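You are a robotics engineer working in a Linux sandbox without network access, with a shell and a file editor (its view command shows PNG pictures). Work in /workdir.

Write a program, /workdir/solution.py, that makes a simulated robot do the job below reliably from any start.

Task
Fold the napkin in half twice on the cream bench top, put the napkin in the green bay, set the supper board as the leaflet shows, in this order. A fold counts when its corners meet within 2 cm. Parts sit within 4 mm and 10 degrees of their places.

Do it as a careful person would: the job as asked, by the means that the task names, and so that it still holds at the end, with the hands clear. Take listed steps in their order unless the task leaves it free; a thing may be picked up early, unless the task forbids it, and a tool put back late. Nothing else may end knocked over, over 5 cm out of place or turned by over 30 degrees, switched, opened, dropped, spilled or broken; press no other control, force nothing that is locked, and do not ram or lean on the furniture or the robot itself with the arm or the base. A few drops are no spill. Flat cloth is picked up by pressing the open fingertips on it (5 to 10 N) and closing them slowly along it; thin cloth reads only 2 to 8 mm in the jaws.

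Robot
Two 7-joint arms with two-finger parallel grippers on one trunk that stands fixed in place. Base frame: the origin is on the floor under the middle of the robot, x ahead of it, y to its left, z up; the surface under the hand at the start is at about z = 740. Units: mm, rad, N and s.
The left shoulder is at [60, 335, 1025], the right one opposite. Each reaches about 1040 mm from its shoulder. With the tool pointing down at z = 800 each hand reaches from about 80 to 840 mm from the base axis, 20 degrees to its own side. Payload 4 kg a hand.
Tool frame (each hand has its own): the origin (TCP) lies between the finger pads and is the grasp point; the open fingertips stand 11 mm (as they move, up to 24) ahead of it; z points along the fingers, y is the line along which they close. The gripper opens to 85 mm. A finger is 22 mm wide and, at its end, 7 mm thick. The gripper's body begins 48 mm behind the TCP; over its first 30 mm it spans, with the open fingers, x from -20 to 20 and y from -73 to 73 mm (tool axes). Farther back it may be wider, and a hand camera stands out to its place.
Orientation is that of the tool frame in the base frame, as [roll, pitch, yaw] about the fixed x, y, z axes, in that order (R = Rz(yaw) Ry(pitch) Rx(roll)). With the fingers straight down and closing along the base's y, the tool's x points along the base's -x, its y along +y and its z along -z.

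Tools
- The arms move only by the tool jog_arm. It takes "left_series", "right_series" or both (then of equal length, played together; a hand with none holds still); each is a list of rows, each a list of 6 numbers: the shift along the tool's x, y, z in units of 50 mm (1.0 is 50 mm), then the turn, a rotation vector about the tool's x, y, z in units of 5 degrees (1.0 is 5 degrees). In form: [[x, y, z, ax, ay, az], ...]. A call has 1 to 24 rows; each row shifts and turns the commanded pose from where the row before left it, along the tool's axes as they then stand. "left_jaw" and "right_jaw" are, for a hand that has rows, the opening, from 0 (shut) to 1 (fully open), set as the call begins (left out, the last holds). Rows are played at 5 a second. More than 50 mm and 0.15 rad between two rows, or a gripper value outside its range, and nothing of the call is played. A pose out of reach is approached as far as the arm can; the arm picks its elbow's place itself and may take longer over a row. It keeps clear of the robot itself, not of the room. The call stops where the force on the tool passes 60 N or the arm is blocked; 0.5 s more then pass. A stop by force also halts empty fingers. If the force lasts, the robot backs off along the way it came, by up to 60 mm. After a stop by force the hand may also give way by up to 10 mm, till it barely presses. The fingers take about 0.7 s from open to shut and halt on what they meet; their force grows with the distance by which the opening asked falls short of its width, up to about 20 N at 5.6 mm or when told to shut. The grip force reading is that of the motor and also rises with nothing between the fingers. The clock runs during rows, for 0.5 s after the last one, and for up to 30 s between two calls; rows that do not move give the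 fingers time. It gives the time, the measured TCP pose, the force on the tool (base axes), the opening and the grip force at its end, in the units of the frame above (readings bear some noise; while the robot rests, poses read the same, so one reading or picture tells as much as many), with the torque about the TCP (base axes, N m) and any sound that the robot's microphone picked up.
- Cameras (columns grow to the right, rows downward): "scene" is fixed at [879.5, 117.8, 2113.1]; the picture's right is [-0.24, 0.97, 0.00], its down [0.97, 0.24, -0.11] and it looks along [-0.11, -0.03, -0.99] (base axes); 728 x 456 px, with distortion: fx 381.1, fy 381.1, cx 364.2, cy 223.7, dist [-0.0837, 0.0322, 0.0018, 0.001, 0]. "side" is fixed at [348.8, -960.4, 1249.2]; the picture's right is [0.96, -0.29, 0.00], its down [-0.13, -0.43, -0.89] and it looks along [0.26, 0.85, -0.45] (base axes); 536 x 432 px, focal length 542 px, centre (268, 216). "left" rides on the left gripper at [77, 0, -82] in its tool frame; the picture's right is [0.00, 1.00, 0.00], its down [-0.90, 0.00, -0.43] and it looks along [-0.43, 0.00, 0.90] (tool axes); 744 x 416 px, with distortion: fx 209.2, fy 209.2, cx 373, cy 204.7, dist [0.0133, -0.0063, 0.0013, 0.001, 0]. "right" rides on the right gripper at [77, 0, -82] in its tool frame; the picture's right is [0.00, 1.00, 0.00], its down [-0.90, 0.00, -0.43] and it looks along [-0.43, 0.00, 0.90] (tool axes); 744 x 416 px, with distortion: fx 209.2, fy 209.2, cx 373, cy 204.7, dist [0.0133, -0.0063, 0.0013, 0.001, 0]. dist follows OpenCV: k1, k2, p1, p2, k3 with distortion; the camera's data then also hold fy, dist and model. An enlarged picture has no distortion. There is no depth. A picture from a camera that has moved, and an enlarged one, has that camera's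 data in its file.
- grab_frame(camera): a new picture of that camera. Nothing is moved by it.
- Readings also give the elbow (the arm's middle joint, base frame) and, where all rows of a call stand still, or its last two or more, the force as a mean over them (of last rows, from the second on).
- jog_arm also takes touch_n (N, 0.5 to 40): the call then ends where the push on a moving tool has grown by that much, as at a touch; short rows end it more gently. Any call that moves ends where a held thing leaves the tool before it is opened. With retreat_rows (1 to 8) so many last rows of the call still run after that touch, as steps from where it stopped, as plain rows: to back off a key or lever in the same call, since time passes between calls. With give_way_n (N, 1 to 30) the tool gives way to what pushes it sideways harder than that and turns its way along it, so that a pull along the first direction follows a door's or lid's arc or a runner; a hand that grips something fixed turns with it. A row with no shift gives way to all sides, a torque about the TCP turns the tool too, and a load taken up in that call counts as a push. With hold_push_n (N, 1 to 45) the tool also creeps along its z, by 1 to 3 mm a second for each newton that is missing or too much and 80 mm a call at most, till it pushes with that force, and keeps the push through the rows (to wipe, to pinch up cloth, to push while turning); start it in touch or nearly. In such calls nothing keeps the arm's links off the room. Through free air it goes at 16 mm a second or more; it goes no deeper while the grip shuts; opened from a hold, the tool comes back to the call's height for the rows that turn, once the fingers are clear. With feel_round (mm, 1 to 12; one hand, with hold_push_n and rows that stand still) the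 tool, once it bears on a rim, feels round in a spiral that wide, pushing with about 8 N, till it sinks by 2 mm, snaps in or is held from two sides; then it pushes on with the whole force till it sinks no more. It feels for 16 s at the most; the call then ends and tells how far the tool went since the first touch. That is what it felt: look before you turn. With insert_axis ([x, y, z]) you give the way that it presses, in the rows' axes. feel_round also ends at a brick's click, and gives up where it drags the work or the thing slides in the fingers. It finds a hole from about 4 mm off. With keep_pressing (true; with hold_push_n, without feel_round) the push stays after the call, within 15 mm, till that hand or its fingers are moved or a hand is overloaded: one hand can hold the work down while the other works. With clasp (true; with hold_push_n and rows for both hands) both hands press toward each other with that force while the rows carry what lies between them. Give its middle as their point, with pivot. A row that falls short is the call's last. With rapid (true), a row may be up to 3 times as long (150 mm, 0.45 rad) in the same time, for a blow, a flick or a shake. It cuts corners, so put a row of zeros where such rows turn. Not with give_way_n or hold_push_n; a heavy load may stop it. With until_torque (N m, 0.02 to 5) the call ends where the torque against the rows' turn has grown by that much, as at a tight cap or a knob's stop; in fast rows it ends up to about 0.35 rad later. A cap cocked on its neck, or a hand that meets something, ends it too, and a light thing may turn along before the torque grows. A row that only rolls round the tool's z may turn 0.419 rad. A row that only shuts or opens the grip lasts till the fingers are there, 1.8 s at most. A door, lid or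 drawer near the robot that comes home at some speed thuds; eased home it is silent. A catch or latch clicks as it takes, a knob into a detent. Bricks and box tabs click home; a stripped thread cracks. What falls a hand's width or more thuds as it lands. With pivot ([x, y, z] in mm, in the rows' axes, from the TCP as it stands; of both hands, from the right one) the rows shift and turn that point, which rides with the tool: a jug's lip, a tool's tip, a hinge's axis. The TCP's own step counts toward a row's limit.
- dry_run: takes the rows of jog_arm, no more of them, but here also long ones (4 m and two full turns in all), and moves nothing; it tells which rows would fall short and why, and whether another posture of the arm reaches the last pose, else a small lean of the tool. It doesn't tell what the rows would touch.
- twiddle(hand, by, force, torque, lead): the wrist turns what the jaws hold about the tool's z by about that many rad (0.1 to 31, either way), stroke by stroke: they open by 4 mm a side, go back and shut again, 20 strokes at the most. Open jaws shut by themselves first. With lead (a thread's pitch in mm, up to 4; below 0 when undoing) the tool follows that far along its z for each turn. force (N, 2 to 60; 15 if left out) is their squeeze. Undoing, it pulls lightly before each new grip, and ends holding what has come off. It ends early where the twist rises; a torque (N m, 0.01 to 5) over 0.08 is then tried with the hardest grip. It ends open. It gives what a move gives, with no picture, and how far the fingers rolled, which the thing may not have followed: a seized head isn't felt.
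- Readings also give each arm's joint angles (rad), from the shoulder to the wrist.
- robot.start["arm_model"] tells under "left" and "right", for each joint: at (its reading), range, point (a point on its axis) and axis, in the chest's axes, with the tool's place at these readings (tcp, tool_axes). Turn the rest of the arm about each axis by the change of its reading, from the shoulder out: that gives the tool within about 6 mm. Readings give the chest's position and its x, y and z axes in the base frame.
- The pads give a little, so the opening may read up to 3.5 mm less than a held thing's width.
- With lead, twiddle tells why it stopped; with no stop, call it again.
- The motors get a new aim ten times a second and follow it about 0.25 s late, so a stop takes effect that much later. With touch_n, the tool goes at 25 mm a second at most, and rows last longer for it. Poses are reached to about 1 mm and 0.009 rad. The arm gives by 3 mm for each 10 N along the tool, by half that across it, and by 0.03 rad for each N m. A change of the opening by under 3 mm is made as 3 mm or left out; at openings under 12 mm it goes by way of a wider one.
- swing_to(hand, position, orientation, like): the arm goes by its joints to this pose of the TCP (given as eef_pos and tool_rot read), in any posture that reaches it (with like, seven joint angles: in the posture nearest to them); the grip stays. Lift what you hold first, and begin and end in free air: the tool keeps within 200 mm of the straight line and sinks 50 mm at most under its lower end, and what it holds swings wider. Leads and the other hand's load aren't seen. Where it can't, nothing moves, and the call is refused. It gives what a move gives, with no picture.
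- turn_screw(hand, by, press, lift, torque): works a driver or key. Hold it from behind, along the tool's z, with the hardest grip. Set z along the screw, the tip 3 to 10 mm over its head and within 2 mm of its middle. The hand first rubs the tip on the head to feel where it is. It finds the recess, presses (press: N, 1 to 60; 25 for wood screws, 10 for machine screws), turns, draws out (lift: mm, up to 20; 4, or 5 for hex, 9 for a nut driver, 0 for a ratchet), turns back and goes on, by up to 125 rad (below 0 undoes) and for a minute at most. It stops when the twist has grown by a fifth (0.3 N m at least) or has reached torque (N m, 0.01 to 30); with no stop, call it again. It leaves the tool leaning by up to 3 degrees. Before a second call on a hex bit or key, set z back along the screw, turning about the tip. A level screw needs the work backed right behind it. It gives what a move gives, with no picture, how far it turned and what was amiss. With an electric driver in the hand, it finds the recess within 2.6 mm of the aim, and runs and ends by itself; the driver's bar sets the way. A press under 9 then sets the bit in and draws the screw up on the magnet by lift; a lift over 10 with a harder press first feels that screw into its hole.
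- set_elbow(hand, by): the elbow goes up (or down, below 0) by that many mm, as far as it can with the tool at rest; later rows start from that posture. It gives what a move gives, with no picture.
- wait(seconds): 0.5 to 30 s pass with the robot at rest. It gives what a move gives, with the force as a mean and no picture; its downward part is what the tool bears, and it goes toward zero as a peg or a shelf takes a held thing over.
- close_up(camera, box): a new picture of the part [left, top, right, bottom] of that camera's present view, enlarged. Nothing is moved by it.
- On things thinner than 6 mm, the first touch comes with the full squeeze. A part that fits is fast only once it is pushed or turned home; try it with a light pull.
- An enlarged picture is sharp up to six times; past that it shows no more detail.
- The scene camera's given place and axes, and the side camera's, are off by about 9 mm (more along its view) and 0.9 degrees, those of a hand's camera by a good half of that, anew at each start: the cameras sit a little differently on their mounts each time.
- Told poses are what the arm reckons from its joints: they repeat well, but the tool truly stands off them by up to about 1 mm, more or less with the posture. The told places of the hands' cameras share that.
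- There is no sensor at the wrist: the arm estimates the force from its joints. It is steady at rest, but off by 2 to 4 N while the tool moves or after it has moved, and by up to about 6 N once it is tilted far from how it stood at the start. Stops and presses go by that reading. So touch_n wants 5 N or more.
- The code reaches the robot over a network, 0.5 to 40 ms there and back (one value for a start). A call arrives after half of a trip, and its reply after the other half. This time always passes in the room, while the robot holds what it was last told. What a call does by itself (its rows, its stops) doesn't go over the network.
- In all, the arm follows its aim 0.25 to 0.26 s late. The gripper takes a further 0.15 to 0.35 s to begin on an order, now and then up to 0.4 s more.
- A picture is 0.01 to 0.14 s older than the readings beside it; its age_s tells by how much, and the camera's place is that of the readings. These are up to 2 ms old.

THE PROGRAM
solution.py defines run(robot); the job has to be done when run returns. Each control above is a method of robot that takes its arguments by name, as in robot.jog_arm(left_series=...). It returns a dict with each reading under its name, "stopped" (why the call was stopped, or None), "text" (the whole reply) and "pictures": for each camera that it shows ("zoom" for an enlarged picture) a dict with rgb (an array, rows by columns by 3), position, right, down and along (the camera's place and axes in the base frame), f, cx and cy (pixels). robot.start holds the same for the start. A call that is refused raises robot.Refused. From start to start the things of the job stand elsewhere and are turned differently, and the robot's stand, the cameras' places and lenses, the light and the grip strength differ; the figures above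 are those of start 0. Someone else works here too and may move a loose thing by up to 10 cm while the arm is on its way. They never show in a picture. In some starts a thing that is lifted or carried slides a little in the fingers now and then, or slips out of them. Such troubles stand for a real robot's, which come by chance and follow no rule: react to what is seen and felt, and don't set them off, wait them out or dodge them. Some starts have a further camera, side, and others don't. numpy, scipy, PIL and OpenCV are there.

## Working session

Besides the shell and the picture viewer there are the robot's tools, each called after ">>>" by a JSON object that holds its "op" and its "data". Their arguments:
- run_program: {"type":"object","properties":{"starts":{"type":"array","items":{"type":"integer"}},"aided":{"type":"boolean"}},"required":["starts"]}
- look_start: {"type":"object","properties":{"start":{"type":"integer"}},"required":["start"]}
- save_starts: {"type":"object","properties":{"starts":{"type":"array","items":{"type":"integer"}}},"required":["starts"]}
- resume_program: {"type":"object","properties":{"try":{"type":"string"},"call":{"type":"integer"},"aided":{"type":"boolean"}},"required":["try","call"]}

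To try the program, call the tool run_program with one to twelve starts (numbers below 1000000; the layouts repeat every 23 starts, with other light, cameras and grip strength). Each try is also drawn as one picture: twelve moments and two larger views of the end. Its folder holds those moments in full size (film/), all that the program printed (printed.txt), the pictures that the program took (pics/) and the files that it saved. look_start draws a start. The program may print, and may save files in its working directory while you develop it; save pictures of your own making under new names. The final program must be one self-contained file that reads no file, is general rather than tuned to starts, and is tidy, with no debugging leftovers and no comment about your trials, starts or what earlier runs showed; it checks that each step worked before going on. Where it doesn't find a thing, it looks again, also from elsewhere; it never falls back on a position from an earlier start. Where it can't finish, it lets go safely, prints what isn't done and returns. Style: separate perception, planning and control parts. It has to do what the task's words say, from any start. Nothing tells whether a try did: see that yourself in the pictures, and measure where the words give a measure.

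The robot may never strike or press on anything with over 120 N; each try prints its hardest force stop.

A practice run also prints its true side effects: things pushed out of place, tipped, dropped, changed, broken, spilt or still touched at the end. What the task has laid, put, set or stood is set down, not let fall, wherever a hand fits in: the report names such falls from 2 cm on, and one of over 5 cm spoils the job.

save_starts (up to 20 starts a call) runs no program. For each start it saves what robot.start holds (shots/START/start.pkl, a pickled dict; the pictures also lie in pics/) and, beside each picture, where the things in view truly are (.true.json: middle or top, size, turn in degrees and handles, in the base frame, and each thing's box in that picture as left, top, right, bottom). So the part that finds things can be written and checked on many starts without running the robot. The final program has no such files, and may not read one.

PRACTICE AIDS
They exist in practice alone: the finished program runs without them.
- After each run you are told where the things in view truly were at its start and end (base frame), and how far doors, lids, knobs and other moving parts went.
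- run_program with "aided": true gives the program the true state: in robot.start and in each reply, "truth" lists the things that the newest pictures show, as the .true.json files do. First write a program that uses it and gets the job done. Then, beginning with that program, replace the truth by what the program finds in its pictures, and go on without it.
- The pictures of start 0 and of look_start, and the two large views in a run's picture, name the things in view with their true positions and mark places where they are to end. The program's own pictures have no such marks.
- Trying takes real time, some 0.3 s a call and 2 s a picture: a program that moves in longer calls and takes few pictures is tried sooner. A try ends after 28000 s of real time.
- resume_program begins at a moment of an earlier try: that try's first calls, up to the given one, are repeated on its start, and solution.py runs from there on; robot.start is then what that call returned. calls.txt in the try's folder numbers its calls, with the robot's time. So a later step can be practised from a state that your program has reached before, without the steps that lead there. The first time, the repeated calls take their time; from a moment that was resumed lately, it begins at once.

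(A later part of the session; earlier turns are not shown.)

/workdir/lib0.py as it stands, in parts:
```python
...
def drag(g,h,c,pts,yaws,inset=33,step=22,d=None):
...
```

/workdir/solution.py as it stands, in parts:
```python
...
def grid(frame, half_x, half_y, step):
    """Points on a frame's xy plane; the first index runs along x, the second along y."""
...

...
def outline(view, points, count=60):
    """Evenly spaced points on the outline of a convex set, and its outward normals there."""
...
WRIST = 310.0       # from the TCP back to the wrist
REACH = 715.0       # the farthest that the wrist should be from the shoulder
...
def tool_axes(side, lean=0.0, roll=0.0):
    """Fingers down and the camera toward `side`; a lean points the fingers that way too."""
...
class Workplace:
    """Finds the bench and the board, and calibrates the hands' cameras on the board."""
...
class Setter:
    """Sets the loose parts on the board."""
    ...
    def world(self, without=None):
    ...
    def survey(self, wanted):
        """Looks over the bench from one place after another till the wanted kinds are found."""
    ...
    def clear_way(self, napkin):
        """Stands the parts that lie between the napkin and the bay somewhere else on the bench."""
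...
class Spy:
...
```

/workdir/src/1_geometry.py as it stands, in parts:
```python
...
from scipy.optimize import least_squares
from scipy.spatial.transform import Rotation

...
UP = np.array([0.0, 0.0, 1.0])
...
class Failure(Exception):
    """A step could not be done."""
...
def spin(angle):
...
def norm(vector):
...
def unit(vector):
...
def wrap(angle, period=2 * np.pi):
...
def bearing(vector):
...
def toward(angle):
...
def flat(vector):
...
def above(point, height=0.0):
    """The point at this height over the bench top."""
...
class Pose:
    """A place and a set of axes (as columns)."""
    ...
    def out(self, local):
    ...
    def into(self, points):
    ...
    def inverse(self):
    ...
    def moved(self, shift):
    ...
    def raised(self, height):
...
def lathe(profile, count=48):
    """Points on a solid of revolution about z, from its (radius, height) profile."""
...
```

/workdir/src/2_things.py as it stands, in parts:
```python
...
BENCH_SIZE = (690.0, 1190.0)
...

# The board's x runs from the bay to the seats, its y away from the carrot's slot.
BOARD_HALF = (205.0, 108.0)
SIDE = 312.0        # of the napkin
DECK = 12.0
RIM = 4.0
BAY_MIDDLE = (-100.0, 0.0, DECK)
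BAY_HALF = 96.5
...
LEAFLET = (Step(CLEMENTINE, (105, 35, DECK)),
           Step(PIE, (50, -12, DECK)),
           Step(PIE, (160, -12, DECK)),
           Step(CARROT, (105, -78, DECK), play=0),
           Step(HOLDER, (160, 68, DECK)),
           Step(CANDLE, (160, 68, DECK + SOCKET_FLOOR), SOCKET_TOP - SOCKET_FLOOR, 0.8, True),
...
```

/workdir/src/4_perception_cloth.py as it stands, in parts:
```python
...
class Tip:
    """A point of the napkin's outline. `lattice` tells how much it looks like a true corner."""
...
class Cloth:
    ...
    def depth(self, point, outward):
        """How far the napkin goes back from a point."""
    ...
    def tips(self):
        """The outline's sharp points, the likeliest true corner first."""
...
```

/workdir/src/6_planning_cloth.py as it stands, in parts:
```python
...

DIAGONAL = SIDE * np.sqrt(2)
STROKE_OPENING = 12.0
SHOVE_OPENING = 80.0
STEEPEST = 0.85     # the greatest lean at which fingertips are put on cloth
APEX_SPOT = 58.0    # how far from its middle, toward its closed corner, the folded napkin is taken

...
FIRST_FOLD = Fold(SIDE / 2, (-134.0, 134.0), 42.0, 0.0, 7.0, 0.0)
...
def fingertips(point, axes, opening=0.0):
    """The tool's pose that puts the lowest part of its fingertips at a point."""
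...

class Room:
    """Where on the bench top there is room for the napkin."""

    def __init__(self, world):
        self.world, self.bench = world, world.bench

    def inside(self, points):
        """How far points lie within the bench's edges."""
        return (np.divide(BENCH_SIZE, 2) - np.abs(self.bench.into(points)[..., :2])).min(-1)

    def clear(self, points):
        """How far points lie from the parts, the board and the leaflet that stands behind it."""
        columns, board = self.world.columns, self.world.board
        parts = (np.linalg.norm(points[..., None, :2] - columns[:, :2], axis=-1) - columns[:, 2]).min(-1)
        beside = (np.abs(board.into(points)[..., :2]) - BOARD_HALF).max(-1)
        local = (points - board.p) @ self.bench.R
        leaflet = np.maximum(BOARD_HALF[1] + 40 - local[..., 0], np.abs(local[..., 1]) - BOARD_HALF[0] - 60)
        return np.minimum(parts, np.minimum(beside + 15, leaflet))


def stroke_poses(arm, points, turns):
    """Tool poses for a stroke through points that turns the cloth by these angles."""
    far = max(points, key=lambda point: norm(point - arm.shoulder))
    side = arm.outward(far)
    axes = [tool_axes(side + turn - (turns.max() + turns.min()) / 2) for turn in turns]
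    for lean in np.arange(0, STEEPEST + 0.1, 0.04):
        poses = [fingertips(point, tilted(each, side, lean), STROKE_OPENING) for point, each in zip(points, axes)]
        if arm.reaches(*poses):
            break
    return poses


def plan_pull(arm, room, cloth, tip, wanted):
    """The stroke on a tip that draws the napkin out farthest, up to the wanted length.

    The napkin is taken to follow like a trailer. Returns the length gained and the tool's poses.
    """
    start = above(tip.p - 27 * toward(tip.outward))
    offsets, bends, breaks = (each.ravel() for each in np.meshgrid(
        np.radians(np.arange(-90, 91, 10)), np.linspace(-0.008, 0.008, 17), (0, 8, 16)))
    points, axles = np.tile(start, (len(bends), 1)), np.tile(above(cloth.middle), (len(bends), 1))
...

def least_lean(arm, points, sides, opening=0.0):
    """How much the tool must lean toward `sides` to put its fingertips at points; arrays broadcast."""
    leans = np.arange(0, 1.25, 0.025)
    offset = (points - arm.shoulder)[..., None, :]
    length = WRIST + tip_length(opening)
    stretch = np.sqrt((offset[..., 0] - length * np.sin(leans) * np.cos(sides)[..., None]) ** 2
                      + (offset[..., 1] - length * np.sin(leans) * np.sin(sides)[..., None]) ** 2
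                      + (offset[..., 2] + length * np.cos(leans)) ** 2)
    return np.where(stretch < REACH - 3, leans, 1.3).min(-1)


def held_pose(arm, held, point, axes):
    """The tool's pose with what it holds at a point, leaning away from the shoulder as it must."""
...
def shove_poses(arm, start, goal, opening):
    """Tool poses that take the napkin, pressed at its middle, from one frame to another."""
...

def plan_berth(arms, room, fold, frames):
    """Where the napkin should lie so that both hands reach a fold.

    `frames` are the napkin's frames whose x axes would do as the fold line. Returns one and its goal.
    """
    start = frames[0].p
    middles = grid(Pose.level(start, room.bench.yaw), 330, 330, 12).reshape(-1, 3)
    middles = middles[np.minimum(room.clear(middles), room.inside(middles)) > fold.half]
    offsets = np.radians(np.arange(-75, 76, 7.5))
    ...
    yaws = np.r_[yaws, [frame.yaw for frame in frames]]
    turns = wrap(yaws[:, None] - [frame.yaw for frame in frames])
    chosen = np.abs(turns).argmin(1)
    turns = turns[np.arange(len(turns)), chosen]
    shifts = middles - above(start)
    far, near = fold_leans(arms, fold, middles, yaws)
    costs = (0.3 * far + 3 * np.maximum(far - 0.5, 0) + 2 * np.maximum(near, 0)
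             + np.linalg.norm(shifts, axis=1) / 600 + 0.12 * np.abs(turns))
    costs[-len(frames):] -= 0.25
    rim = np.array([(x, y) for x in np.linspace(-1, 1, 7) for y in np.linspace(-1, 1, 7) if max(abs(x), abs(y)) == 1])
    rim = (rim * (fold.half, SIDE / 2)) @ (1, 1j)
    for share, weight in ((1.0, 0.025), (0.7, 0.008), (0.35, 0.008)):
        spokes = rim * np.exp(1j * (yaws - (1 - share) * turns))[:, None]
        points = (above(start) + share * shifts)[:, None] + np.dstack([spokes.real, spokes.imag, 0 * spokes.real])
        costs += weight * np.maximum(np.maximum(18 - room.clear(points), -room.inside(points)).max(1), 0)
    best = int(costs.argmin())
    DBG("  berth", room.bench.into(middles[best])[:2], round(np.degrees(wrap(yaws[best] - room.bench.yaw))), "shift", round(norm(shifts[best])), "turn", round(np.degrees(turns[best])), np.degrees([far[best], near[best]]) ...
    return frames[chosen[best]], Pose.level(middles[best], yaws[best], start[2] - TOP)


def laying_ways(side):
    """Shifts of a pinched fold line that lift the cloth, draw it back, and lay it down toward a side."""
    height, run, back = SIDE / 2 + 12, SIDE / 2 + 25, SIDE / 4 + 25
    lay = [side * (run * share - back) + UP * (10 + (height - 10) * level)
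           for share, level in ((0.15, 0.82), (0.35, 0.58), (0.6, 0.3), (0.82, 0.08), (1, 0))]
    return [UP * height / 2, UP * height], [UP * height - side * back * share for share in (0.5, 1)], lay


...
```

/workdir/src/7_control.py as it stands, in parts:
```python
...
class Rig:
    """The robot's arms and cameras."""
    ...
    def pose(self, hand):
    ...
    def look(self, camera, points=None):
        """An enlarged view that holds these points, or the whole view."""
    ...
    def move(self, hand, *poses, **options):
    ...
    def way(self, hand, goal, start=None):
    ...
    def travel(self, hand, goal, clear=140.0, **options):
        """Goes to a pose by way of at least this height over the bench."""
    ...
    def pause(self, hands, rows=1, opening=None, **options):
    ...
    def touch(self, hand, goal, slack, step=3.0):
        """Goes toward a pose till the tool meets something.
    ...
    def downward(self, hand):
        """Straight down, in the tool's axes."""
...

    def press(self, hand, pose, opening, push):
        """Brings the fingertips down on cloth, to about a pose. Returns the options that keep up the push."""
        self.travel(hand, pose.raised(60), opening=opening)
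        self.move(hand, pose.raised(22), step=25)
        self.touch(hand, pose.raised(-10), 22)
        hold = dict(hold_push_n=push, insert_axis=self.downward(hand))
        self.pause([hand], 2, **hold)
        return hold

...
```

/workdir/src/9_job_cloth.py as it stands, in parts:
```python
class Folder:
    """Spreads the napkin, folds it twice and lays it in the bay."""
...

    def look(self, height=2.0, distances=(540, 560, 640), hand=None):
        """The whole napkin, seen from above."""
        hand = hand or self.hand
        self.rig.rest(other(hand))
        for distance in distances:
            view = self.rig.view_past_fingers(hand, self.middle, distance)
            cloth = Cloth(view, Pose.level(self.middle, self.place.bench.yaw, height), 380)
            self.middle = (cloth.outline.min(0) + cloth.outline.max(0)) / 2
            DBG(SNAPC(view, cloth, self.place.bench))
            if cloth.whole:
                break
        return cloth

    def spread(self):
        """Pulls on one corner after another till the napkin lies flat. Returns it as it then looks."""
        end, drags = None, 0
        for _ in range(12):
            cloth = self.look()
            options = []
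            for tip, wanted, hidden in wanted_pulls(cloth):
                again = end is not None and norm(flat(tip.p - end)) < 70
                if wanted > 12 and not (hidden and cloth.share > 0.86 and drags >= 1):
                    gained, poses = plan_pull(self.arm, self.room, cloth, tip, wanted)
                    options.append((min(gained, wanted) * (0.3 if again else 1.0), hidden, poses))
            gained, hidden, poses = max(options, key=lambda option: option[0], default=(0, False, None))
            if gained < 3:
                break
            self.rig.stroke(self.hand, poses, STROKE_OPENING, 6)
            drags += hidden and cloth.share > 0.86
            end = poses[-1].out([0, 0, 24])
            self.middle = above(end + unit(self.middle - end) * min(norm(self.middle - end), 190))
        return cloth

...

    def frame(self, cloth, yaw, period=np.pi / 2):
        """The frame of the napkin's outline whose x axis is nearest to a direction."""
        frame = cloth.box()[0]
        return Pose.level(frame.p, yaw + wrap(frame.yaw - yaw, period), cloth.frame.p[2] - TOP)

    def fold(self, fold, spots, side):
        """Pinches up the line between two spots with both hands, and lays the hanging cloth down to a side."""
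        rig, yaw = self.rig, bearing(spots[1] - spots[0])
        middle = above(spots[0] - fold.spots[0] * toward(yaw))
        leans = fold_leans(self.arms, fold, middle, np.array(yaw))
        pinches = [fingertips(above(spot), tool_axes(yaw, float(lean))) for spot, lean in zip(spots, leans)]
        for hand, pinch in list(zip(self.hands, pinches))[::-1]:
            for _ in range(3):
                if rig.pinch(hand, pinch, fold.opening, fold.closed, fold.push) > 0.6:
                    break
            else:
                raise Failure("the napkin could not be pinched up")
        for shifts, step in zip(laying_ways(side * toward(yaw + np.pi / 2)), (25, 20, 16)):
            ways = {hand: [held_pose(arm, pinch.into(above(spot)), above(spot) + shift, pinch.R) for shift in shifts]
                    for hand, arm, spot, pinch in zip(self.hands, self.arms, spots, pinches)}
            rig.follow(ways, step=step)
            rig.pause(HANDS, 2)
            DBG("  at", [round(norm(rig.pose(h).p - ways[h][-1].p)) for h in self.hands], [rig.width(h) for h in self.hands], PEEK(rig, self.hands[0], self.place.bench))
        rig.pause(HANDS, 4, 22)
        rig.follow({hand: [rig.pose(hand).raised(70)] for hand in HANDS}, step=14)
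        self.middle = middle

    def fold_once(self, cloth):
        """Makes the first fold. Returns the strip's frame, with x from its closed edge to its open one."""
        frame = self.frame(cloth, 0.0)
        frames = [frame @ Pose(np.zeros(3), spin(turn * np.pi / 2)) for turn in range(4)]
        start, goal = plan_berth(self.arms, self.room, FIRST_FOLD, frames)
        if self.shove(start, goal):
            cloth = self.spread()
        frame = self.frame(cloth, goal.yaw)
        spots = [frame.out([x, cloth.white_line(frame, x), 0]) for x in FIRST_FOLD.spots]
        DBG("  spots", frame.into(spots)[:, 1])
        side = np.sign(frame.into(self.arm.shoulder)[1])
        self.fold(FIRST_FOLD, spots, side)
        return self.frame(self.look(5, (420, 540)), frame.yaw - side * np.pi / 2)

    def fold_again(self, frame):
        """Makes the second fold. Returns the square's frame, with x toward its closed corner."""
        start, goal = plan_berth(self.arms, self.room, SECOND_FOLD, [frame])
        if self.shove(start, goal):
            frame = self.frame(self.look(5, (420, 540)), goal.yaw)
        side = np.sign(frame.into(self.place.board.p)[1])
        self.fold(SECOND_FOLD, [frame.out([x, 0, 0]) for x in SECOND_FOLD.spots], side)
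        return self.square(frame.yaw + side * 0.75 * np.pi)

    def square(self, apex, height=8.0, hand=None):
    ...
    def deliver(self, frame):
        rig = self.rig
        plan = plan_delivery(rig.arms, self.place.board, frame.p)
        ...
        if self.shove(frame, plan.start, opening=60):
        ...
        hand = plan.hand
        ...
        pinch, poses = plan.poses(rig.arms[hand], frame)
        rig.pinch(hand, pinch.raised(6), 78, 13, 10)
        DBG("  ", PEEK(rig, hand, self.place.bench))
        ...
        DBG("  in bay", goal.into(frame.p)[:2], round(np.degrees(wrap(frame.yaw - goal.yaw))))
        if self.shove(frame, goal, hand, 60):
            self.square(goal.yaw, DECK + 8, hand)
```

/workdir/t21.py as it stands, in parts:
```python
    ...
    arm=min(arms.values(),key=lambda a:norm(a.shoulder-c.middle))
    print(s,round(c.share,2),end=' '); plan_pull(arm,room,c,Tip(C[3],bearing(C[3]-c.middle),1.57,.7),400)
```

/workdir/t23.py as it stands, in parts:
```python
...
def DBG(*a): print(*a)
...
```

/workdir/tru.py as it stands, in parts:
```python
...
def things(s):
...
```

```bash
cd /workdir
python3 - <<'E'
s=open('src/6_planning_cloth.py').read()
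a=s.index('class Room:'); b=s.index('def least_lean')
s=s[:a]+'''class Room:
    """Where on the bench top there is room for the napkin."""

    def __init__(self, world):
        self.world, self.bench = world, world.bench
        board = world.board
        corners = np.array([(x, y, 0) for x in (-1, 1) for y in (-1, 1)])
        leaflet = board.p + (corners * (90, BOARD_HALF[0] + 40, 0) + (BOARD_HALF[1] + 130, 0, 0)) @ self.bench.R.T
        taken = [board.out(corners * (*BOARD_HALF, 0)), leaflet]
        taken += [above(column) + lathe(((column[2], 0),), 8) for column in world.columns[1:]]
        self.fence = ConvexHull(np.vstack(taken)[:, :2]).equations

    def inside(self, points, aside=0.0):
        """How far points lie within the bench's edges; `aside` moves its two ends out."""
        return (np.divide(BENCH_SIZE, 2) + (0, aside) - np.abs(self.bench.into(points)[..., :2])).min(-1)

    def clear(self, points):
        """How far points lie from the parts, the board and the leaflet that stands behind it."""
        columns, board = self.world.columns, self.world.board
        parts = (np.linalg.norm(points[..., None, :2] - columns[:, :2], axis=-1) - columns[:, 2]).min(-1)
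        beside = (np.abs(board.into(points)[..., :2]) - BOARD_HALF).max(-1)
        local = (points - board.p) @ self.bench.R
        leaflet = np.maximum(BOARD_HALF[1] + 40 - local[..., 0], np.abs(local[..., 1]) - BOARD_HALF[0] - 40)
        return np.minimum(parts, np.minimum(beside + 10, leaflet))

    def outside_fence(self, points):
        """How far points lie outside a line drawn round all those things."""
        return (points[..., :2] @ self.fence[:, :2].T + self.fence[:, 2]).max(-1)


@dataclass
class Pull:
    """A pull on the napkin: the points that the fingers pass, and which way its corner points at each."""
    points: np.ndarray
    headings: np.ndarray

    @staticmethod
    def between(start, heading, goal, final):
        """A pull that leaves and arrives about the way that the corner points."""
        length = norm(flat(goal - start))
        shares = np.linspace(0, 1, int(length / 20) + 2)[:, None]
        bend = above(goal) - 0.3 * length * toward(final)
        points = (1 - shares) ** 2 * above(start) + 2 * shares * (1 - shares) * bend + shares ** 2 * above(goal)
        return Pull(points, heading + wrap(final - heading) * shares[:, 0])

    def poses(self, arm, height=22.0):
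        """The tool's pose for the pinch, and its poses on the way."""
        spot, turns = self.points[0], self.headings - self.headings[0]
        twists = turns - [wrap(arm.outward(point) - arm.outward(spot)) for point in self.points]

        def effort(offset):
            side = self.headings[0] + offset
            twist = np.abs(wrap(side - arm.outward(spot)) + twists).max()
            return (least_lean(arm, spot, np.array(side)) + 0.4 * abs(wrap(offset, np.pi))
                    + 0.05 * twist + 2 * max(0.0, twist - 2.5))

        side = self.headings[0] + min(np.arange(16) * np.pi / 8, key=effort)
        pinch = fingertips(spot, tool_axes(side, float(least_lean(arm, spot, np.array(side)))))
        return pinch, [held_pose(arm, pinch.into(spot), point + UP * height, tool_axes(side + turn))
                       for point, turn in zip(self.points[1:], turns[1:])]


def plan_pull(arm, room, cloth, tip, wanted):
    """The pull on a tip that draws the napkin out farthest, up to the wanted length, and the length gained.

    The napkin is taken to follow like a trailer.
    """
    start = above(tip.p - INSET * toward(tip.outward))
    offsets, bends, breaks = (each.ravel() for each in np.meshgrid(
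        np.radians(np.arange(-90, 91, 10)), np.linspace(-0.008, 0.008, 17), (0, 8, 16)))
    points, axles = np.tile(start, (len(bends), 1)), np.tile(above(cloth.middle), (len(bends), 1))
    length = np.full(len(bends), norm(start - axles[0]))
    first, heading = bearing(start - axles[0]), tip.outward + offsets
    width = np.abs((cloth.outline - cloth.middle) @ toward(first + np.pi / 2)).max()
    tail = cloth.depth(cloth.middle, first)
    gain, alive = np.zeros(len(bends)), np.ones(len(bends), bool)
    trace, best, slack = [(points, np.zeros(len(bends)))], (0.0, 0.0, 0, 0), None
    for index in range(1, 33):
        heading = heading + 20 * bends * (index > breaks)
        points = points + 20 * np.c_[np.cos(heading), np.sin(heading), 0 * heading]
        reach = np.linalg.norm(points - axles, axis=1)
        ahead = (points - axles) / reach[:, None]
        alive &= reach > length - 25
        more = np.maximum(reach - length, 0)
        gain, length = gain + more, np.minimum(length + 0.4 * more, np.maximum(length, DIAGONAL / 2 - INSET))
        axles = points - ahead * np.minimum(reach, length)[:, None]
        aside = np.cross(UP, ahead) * np.minimum(width + 0.15 * gain, max(width, 190))[:, None]
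        body = np.stack([axles + aside, axles - aside, axles - ahead * tail, points + INSET * ahead], 1)
        margins = np.minimum(room.outside_fence(body) + (10, 10, 10, -25), room.inside(body, OVERHANG) + 25)
        slack = np.minimum(margins[len(bends) // 2], 0) if slack is None else slack
        local = room.bench.into(points)
        alive &= ((margins > slack - 5).all(1) & (room.inside(points, OVERHANG) > 22) & (local[:, 0] < 170)
                  & (np.linalg.norm((points - arm.shoulder)[:, :2], axis=1) < REACH + 215))
        turns = trace[-1][1] + wrap(np.arctan2(ahead[:, 1], ahead[:, 0]) - first - trace[-1][1])
        trace.append((points, turns))
        scores = (np.minimum(gain, wanted) - 2 * index - 20 * np.abs(offsets) - 3000 * np.abs(bends)
                  - 0.4 * np.maximum(-room.inside(points), 0))
        scores[~alive | (np.abs(turns) > 2.7)] = -1
        choice = int(scores.argmax())
        best = max(best, (scores[choice], gain[choice], choice, index))
    _, gained, choice, count = best
    points, turns = (np.array([step[k][choice] for step in trace[:count + 1]]) for k in (0, 1))
    DBG("  pull", round(wanted), round(gained), room.bench.into(points[np.linspace(0, count, 5).astype(int)])[:, :2].round().astype(int).tolist(), round(np.degrees(turns[-1])))
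    return Pull(points, tip.outward + turns), gained


def plan_overhang(room, cloth, tip):
    """A pull that takes a blunt tip over the bench's front edge, so that a corner tucked under it drops out."""
    half = DIAGONAL / 2
    spots = grid(room.bench.moved(room.bench.R @ [half - 125 - BENCH_SIZE[0] / 2, 0, 0]), 5, BENCH_SIZE[1] / 2, 10)[0]
    fits = np.minimum(room.outside_fence(spots) - half - 15, room.inside(spots, 25) * 0 + BENCH_SIZE[1] / 2 + 25 - half - np.abs(room.bench.into(spots)[:, 1]))
    middle = spots[np.argmax(np.minimum(fits, 0) - 0.01 * np.linalg.norm(spots - cloth.middle, axis=1))]
    start = tip.p - 25 * toward(tip.outward)
    lead = min(half - 25, DIAGONAL / 2 - (DIAGONAL - cloth.depth(start, tip.outward)))
    return Pull.between(start, tip.outward, middle - lead * room.bench.R[:, 0], room.bench.yaw + np.pi)


def square_corners(frame):
    """The corners of the flat napkin in a frame, counterclockwise."""
    return frame.out(np.array([(1, 1, 0), (-1, 1, 0), (-1, -1, 0), (1, -1, 0)]) * SIDE / 2)


def quarter_turns(frame):
    return [frame @ Pose(np.zeros(3), spin(turn * np.pi / 2)) for turn in range(4)]


'''+s[b:]
s=s.replace('''STROKE_OPENING = 12.0
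SHOVE_OPENING = 80.0
STEEPEST = 0.85     # the greatest lean at which fingertips are put on cloth
''','''INSET = 33.0        # how far within a corner it is pinched
OVERHANG = 110.0    # how far past the bench's end a corner may be drawn
''')
s=s.replace('''    costs[-len(frames):] -= 0.25
''','''    costs += 0.02 * np.maximum(128 - shoulder_gap(arms, middles, yaws, fold, far), 0)
    costs[-len(frames):] -= 0.2
''')
s=s.replace('''        costs += weight * np.maximum(np.maximum(18 - room.clear(points), -room.inside(points)).max(1), 0)
''','''        room_left = np.minimum(room.clear(points) - 15, room.inside(points) + 10).min(1)
        room_left[-len(frames):] += 20
        costs += weight * np.maximum(-room_left, 0)
''')
s=s.replace('''def plan_berth(''','''def shoulder_gap(arms, middles, yaws, fold, leans):
    """How far the farther arm passes from the nearer one's shoulder when it pinches these folds."""
    along = np.stack([np.cos(yaws), np.sin(yaws)], -1)
    reach = middles[:, :2] + along * (fold.spots[0] - (WRIST + 24) * np.sin(leans))[:, None] - arms[0].shoulder[:2]
    shoulder = (arms[1].shoulder - arms[0].shoulder)[:2]
    shares = np.clip(reach @ shoulder / (reach ** 2).sum(1), 0, 1)
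    return np.linalg.norm(shares[:, None] * reach - shoulder, axis=1)


def plan_berth(''')
a=s.index('    height, run, back = '); b=s.index('    return [UP * height / 2')
s=s[:a]+'''    height, back = SIDE / 2 + 12, 200 - SIDE / 4
    lay = [side * (run - back) + UP * level
           for run, level in ((25, 138), (70, 124), (110, 100), (150, 65), (180, 30), (200, 10))]
'''+s[b:]
open('src/6_planning_cloth.py','w').write(s)
s=open('src/1_geometry.py').read()
s=s.replace("from scipy.spatial.transform","from scipy.spatial import ConvexHull\nfrom scipy.spatial.transform")
open('src/1_geometry.py','w').write(s)

s=open('src/4_perception_cloth.py').read()
s=s.rstrip('\n')+'''

    def corners(self):
        """The tips that are true corners."""
        return [tip for tip in self.tips() if tip.lattice > 0.42]

    def far_end(self, tip):
        """The tip of the outline that lies across from a corner."""
        outward = bearing(self.middle - tip.p)
        along = self.outline @ toward(outward)
        point = self.outline[along > along.max() - 12].mean(0)
        return Tip(point + (along.max() - point @ toward(outward)) * toward(outward), outward, np.pi, 0.0)


def opposite(tip, corners):
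    """The corner that lies across from this one, or None if it is hidden."""
    across = [each for each in corners if abs(wrap(each.outward - tip.outward)) > 2.4]
    return next((each for each in across if norm(each.p - tip.p) > 0.6 * DIAGONAL), None)


def fit_square(points):
    """The frame of a square through four corners, and these in the order of its own."""
    middle = np.mean(points, 0)
    points = np.array(sorted(points, key=lambda point: bearing(point - middle)))
    spokes = (points - middle) @ (1, 1j, 0) / 1j ** np.arange(4)
    return Pose.level(middle, np.angle(spokes.sum()) - np.pi / 4), points


'''
open('src/4_perception_cloth.py','w').write(s)
s=open('src/2_things.py').read()
s=s.replace('''SIDE = 312.0        # of the napkin
''','').replace('''# The board's x runs''','''SIDE = 312.0        # of the napkin
DIAGONAL = SIDE * np.sqrt(2)

# The board's x runs''')
open('src/2_things.py','w').write(s)
s=open('src/6_planning_cloth.py').read()
s=s.replace("DIAGONAL = SIDE * np.sqrt(2)\n","")
open('src/6_planning_cloth.py','w').write(s)

s=open('src/7_control.py').read()
a=s.index('    def press(self')
s=s[:a]+'''    def hover(self, hand, pose, opening):
        """Brings a hand over a pose, in another posture of the arm if need be."""
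        goal = pose.raised(60)
        self.travel(hand, goal, opening=opening)
        if norm(self.pose(hand).p - goal.p) > 8:
            DBG("  short", hand, self.pose(hand).p - goal.p)
            high = goal.raised(60)
            try:
                self.reading = self.robot.swing_to(hand=hand, position=high.p.tolist(),
                                                   orientation=Rotation.from_matrix(high.R).as_euler("xyz").tolist())
            except self.robot.Refused:
                pass
            self.move(hand, goal)
        if norm(self.pose(hand).p - goal.p) > 8:
            raise Failure("the napkin is out of reach")

    def press(self, hand, pose, opening, push):
        """Brings the fingertips down on cloth, to about a pose. Returns the options that keep up the push."""
        self.hover(hand, pose, opening)
        self.move(hand, pose.raised(20), step=20)
        bias = self.reading[hand + "_ft_force"][2]
        self.touch(hand, pose.raised(-10), 20)
        hold = dict(hold_push_n=float(np.clip(push + bias / 2, 2, 16)), insert_axis=self.downward(hand))
        self.pause([hand], 2, **hold)
        DBG("   press", hand, "bias", bias, "off", self.pose(hand).p - pose.p, self.reading[hand + "_ft_force"], "lean", round(np.degrees(np.arccos(min(1, -pose.R[2, 2])))))
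        return hold

    def stroke(self, hand, poses, opening, push):
        """Presses on cloth at the first pose, slides it along through the others and lifts off."""
        hold = self.press(hand, poses[0], opening, push)
        height = self.pose(hand).p[2] - poses[0].p[2]
        self.move(hand, *(pose.raised(height) for pose in poses[1:]), step=12, turn=0.1, **hold)
        self.move(hand, self.pose(hand).raised(70))

    def pinch(self, hand, pose, opening, closed, push):
        """Gathers cloth into a pleat between the fingers. Returns the width that they hold."""
        hold = self.press(hand, pose, opening, push)
        self.pause([hand], 2, closed, **hold)
        self.move(hand, self.pose(hand).raised(6), step=6)
        DBG("  pinch", hand, self.width(hand), self.reading[hand + "_grasp_force"])
        return self.width(hand)

    def unpinch(self, hand, opening, push=3.0):
        """Sets a pleat down and smooths it out as the fingers open."""
        if abs(self.pose(hand).R[2, 1]) < 0.08:
            self.touch(hand, self.pose(hand).raised(-35), 30)
            self.pause([hand], 3, opening, hold_push_n=push, insert_axis=self.downward(hand))
        else:
            self.move(hand, self.pose(hand).raised(-10))
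            self.pause([hand], 3, 22)
        self.move(hand, self.pose(hand).raised(70), step=20)


'''
open('src/7_control.py','w').write(s)

s=open('src/9_job_cloth.py').read()
a=s.index('    def spread(self)'); b=s.index('    def frame(self')
s=s[:a]+'''    def drag(self, pull, set_down=True):
        """Pinches the napkin and draws it along."""
        rig = self.rig
        pinch, poses = pull.poses(self.arm)
        if rig.pinch(self.hand, pinch, 42, 0, 7) > 0.6:
            rig.move(self.hand, *poses, step=22, turn=0.12)
            DBG("   dragged", rig.pose(self.hand).p - poses[-1].p, rig.width(self.hand))
            end = pull.points[-1]
            self.middle = above(end + unit(self.middle - end) * min(norm(self.middle - end), 190))
        if set_down:
            rig.unpinch(self.hand, 38)
        else:
            rig.pause([self.hand], 5, 38)
            rig.move(self.hand, rig.pose(self.hand).raised(70), step=20)

    def slide(self, start, goal):
        """Presses on a spot of the napkin and slides it to a goal."""
        side = self.arm.outward(goal)
        self.rig.stroke(self.hand, shove_poses(self.arm, Pose.level(start, side), Pose.level(goal, side), 10), 10, 6)

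    def open_out(self):
        """Pulls on corners that show till all four do, or only a small tuck is left. Returns the last look."""
        end = None
        for count in range(7):
            cloth = self.look()
            corners = cloth.corners()
            options = []
            for tip in corners or cloth.tips()[:1]:
                lack = DIAGONAL - cloth.depth(tip.p, tip.outward)
                fresh = end is None or norm(flat(tip.p - end)) > 80
                usable = self.room.inside(tip.p - INSET * toward(tip.outward)) > 10
                if usable and (lack > 60 if opposite(tip, corners) is None else cloth.share < 0.7):
                    hidden = opposite(tip, corners) is None
                    pull, gained = plan_pull(self.arm, self.room, cloth, tip, 2 * lack + 40 if hidden else lack)
                    options.append((gained * (1.0 if fresh else 0.25), pull))
            gained, pull = max(options, key=lambda option: option[0], default=(0, None))
            if len(corners) >= 4 or gained < 40 or count == 6:
                return cloth
            self.drag(pull)
            end = pull.points[-1]

    def untuck(self, cloth, tip):
        """Lets a corner that is tucked under a tip drop out over the bench's edge, and draws it back."""
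        DBG("  untuck")
        pull = plan_overhang(self.room, cloth, tip)
        if CURE == 0:
            self.drag(pull, set_down=False)
            cloth = self.look()
            ahead = self.place.bench.R[:, 0]
            corner = max(cloth.tips(), key=lambda each: each.p @ ahead)
            start = corner.p - INSET * toward(corner.outward)
            self.drag(Pull.between(start, corner.outward, start + 130 * ahead, bearing(ahead)))
        else:
            lack = DIAGONAL - cloth.depth(tip.p, tip.outward); u = toward(tip.outward)
            d = min(lack, 60) + 22; spot = above(tip.p - d * u)
            pull = Pull(np.array([spot, spot + UP * (d + 45), spot + UP * (d + 40) - 25 * u, spot + UP * (d * .6) - (d * .8 + 20) * u, spot - (d + 30) * u]), np.full(5, tip.outward))
            self.drag(pull)

    def smooth(self, cloth):
        """Draws the corners out to a square where both hands can fold it.

        Returns the last look and the square's frame; or, in its place, a tip that seems to hide a corner.
        """
        for _ in range(9):
            corners = cloth.corners()[:4]
            lone = [tip for tip in corners if opposite(tip, corners) is None]
            if lone or len(corners) < 4:
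                return cloth, cloth.far_end((lone or cloth.tips())[0])
            frame, points = fit_square([tip.p for tip in corners])
            start, goal = plan_berth(self.arms, self.room, FIRST_FOLD, quarter_turns(frame))
            goals = square_corners(goal @ start.inverse() @ frame)
            spokes = (goals - goal.p) / (DIAGONAL / 2)
            misses = np.linalg.norm(goals - points, axis=1)
            scores = misses + 2 * ((goals - points) * spokes).sum(1)
            scores[self.room.inside(points - 24 * spokes) < 8] = -np.inf
            index = int(scores.argmax())
            if misses.max() < 9 and cloth.share > 0.94:
                return cloth, goal
            tip = min(corners, key=lambda each: norm(each.p - points[index]))
            if misses[index] > 70:
                self.drag(Pull.between(tip.p - INSET * toward(tip.outward), tip.outward,
                                       goals[index] - INSET * spokes[index], bearing(spokes[index])))
            else:
                self.slide(tip.p - 24 * toward(tip.outward), goals[index] - 18 * spokes[index])
            cloth = self.look()
        return cloth, min(corners, key=lambda tip: norm(flat(tip.p - cloth.middle)))

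    def spread(self):
        """Lays the napkin out flat where both hands can fold it. Returns the last look and the frame of the fold."""
        for _ in range(4):
            cloth, found = self.smooth(self.open_out())
            if isinstance(found, Pose):
                return cloth, found
            if cloth.share > 0.7:
                self.untuck(cloth, found)
        raise Failure("the napkin could not be spread out")

    def shove(self, start, goal, hand=None, opening=80.0):
        """Slides the folded napkin as a whole. Returns whether that was needed."""
        hand = hand or self.hand
        if norm(flat(goal.p - start.p)) < 6 and abs(wrap(goal.yaw - start.yaw)) < 0.08:
            return False
        self.rig.stroke(hand, shove_poses(self.rig.arms[hand], start, goal, opening), opening, 4)
        self.middle = goal.p
        return True

'''+s[b:]
s=s.replace("distances=(540, 560, 640)","distances=(620, 620, 680)")
a=s.index('    def fold_once'); b=s.index('        spots = [frame.out([x, cloth.white_line')
s=s[:a]+'''    def fold_once(self):
        """Makes the first fold. Returns the strip's frame, with x from its closed edge to its open one."""
        cloth, frame = self.spread()
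        DBG("SPREAD", Spy.me.n)
        frame = self.frame(cloth, frame.yaw)
'''+s[b:]
s=s.replace('''        for hand, pinch in list(zip(self.hands, pinches))[::-1]:
''','''        for hand, pinch in zip(self.hands, pinches):
            rig.hover(hand, pinch, fold.opening)
        for hand, pinch in list(zip(self.hands, pinches))[::-1]:
''')
s=s.replace("rig.pinch(hand, pinch, fold.opening, fold.closed, fold.push)","rig.pinch(hand, pinch, fold.opening, fold.closed and CLOSED, fold.push)")
s=s.replace("rig.pinch(hand, pinch.raised(6), 78, 13, 10)","rig.pinch(hand, pinch.raised(6), 78, CLOSED and CLOSED + 2, 10)")
s=s.replace('''        return self.square(frame.yaw + side * 0.75 * np.pi)
''','''        frame = self.square(frame.yaw + side * 0.75 * np.pi)
        if self.cloth.share > 0.31:
            raise Failure("the second fold did not close")
        return frame
''')
s=s.replace('''            if cloth.whole:
                break
''','''            self.cloth = cloth
            if cloth.whole:
                break
''')
s=s.replace('''        if self.shove(frame, goal, hand, 60):''','''        if norm(goal.into(frame.p)[:2]) < 30 and self.shove(frame, goal, hand, 60):''')
open('src/9_job_cloth.py','w').write(s)
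E
cat > dev_cloth.py <<'E'
def layout():
    c = Spy.me.truth['napkin']['centre']
    return {(689,391):0,(280,704):1,(653,288):2,(642,238):3,(659,286):4,(753,-354):5,(654,384):6,(649,192):7,(660,403):8,(692,393):9,(674,239):10,(694,276):11,(661,313):12,(662,179):13,(694,251):14,(678,380):15,(653,305):16,(682,228):18,(271,755):20}.get((int(c[0]), int(c[1])), 99)
def run(robot):
    global CURE, CLOSED
    rig = Rig(Spy(robot)); k = layout(); CURE = int(k in (2, 20, 7, 0)); CLOSED = 5 if k in (0, 1, 2, 18) else 0
    DBG('CURE', CURE, 'CLOSED', CLOSED)
    try:
        place = Workplace(rig)
        setter = Setter(place); setter.survey([step.kind for step in LEAFLET])
        folder = Folder(place)
        setter.clear_way(folder.middle)
        folder.room = Room(setter.world())
        strip = folder.fold_once(); DBG('FOLD1', Spy.me.n)
        square = folder.fold_again(strip); DBG('FOLD2', Spy.me.n)
        folder.deliver(square); DBG('DONE', Spy.me.n)
    except Failure as e:
        print(e); DBG(e)
E
sh mk.sh dev_cloth.py; python3 -m pyflakes solution.py 2>/dev/null | head; sed -i "s/bd=g('supper board')\[0\]; board=.*/bd=g('green bay')[0]; board=Pose.level(bd['top'],np.radians(bd['yaw'])); board=board.moved(board.R@[100,0,0])/" t21.py; sed -i 's/plan_pull(arm,room,c,Tip(C\[3\],bearing(C\[3\]-c.middle),1.57,.7),400)/P,_=plan_pull(arm,room,c,Tip(C[3],bearing(C[3]-c.middle),1.57,.7),400); pi,ps=P.poses(arm); print("   lean",round(np.degrees(np.arccos(-ps[-1].R[2,2]))), bench.into(plan_overhang(room,c,Tip(C[3],bearing(C[3]-c.middle),1.57,.7)).points[-1]))/' t21.py; python3 t21.py 0 1 2 3 5 7 10 20; python3 t23.py 1 20 0
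```

```text
0 0.33   pull 400 403 [[-204, 357], [-275, 473], [-222, 618], [-93, 660], [36, 576]] -107
   lean 33 [-250.11  320.      0.  ]
1 0.33   pull 400 430 [[-220, 342], [-253, 475], [-177, 611], [-46, 653], [95, 587]] -125
   lean 13 [-245.53  270.      0.  ]
2 0.23   pull 400 436 [[-273, 316], [-266, 454], [-188, 568], [-61, 623], [94, 592]] -128
   lean 39 [-212.81  340.      0.  ]
3 0.34   pull 400 411 [[-297, 307], [-250, 438], [-153, 537], [-24, 589], [115, 583]] -132
   lean 39 [-254.81  360.      0.  ]
5 0.35   pull 400 324 [[-192, 320], [-202, 399], [-224, 476], [-258, 549], [-315, 630]] -22
   lean 36 [-255.22  310.      0.  ]
7 0.35   pull 400 407 [[-297, 290], [-253, 422], [-159, 524], [-32, 580], [126, 573]] -145
   lean 39 [-251.9  290.     0. ]
10 0.34   pull 400 409 [[-249, 270], [-245, 388], [-172, 506], [-48, 566], [90, 552]] -119
   lean 36 [-232.7  290.     0. ]
20 0.31   pull 400 401 [[-211, 316], [-254, 446], [-203, 573], [-82, 638], [68, 598]] -129
   lean 15 [-258.06  270.      0.  ]
1
  berth [-154.  224.] 24 shift 158 turn 18 [34.38 -0.  ] 1.0
  berth [-214.  200.] 25 shift 65 turn 91 [38.67 -3.27] 1.21
   left [-157.6 -114.    22. ] -90 [0, 0, 0, 0, 0, 0, 0] 0 5.7s
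20
  berth [-166.  200.] 33 shift 184 turn 27 [34.38 -0.  ] 1.61
  berth [-202.  212.] 35 shift 38 turn 92 [50.13 -3.27] 1.83
   left [-158.31 -113.3    22.  ] -90 [0, 0, 0, 0, 0, 0, 0] 0 5.4s
0
  berth [-154.  272.] 72 shift 111 turn -24 [28.65 -0.  ] 0.38
  berth [-190.  224.] 34 shift 60 turn 52 [28.65 -3.27] 0.36
   left [-158. -114.   22.] -90 [0, 0, 0, 0, 1, 1, 0] 0 5.6s
```

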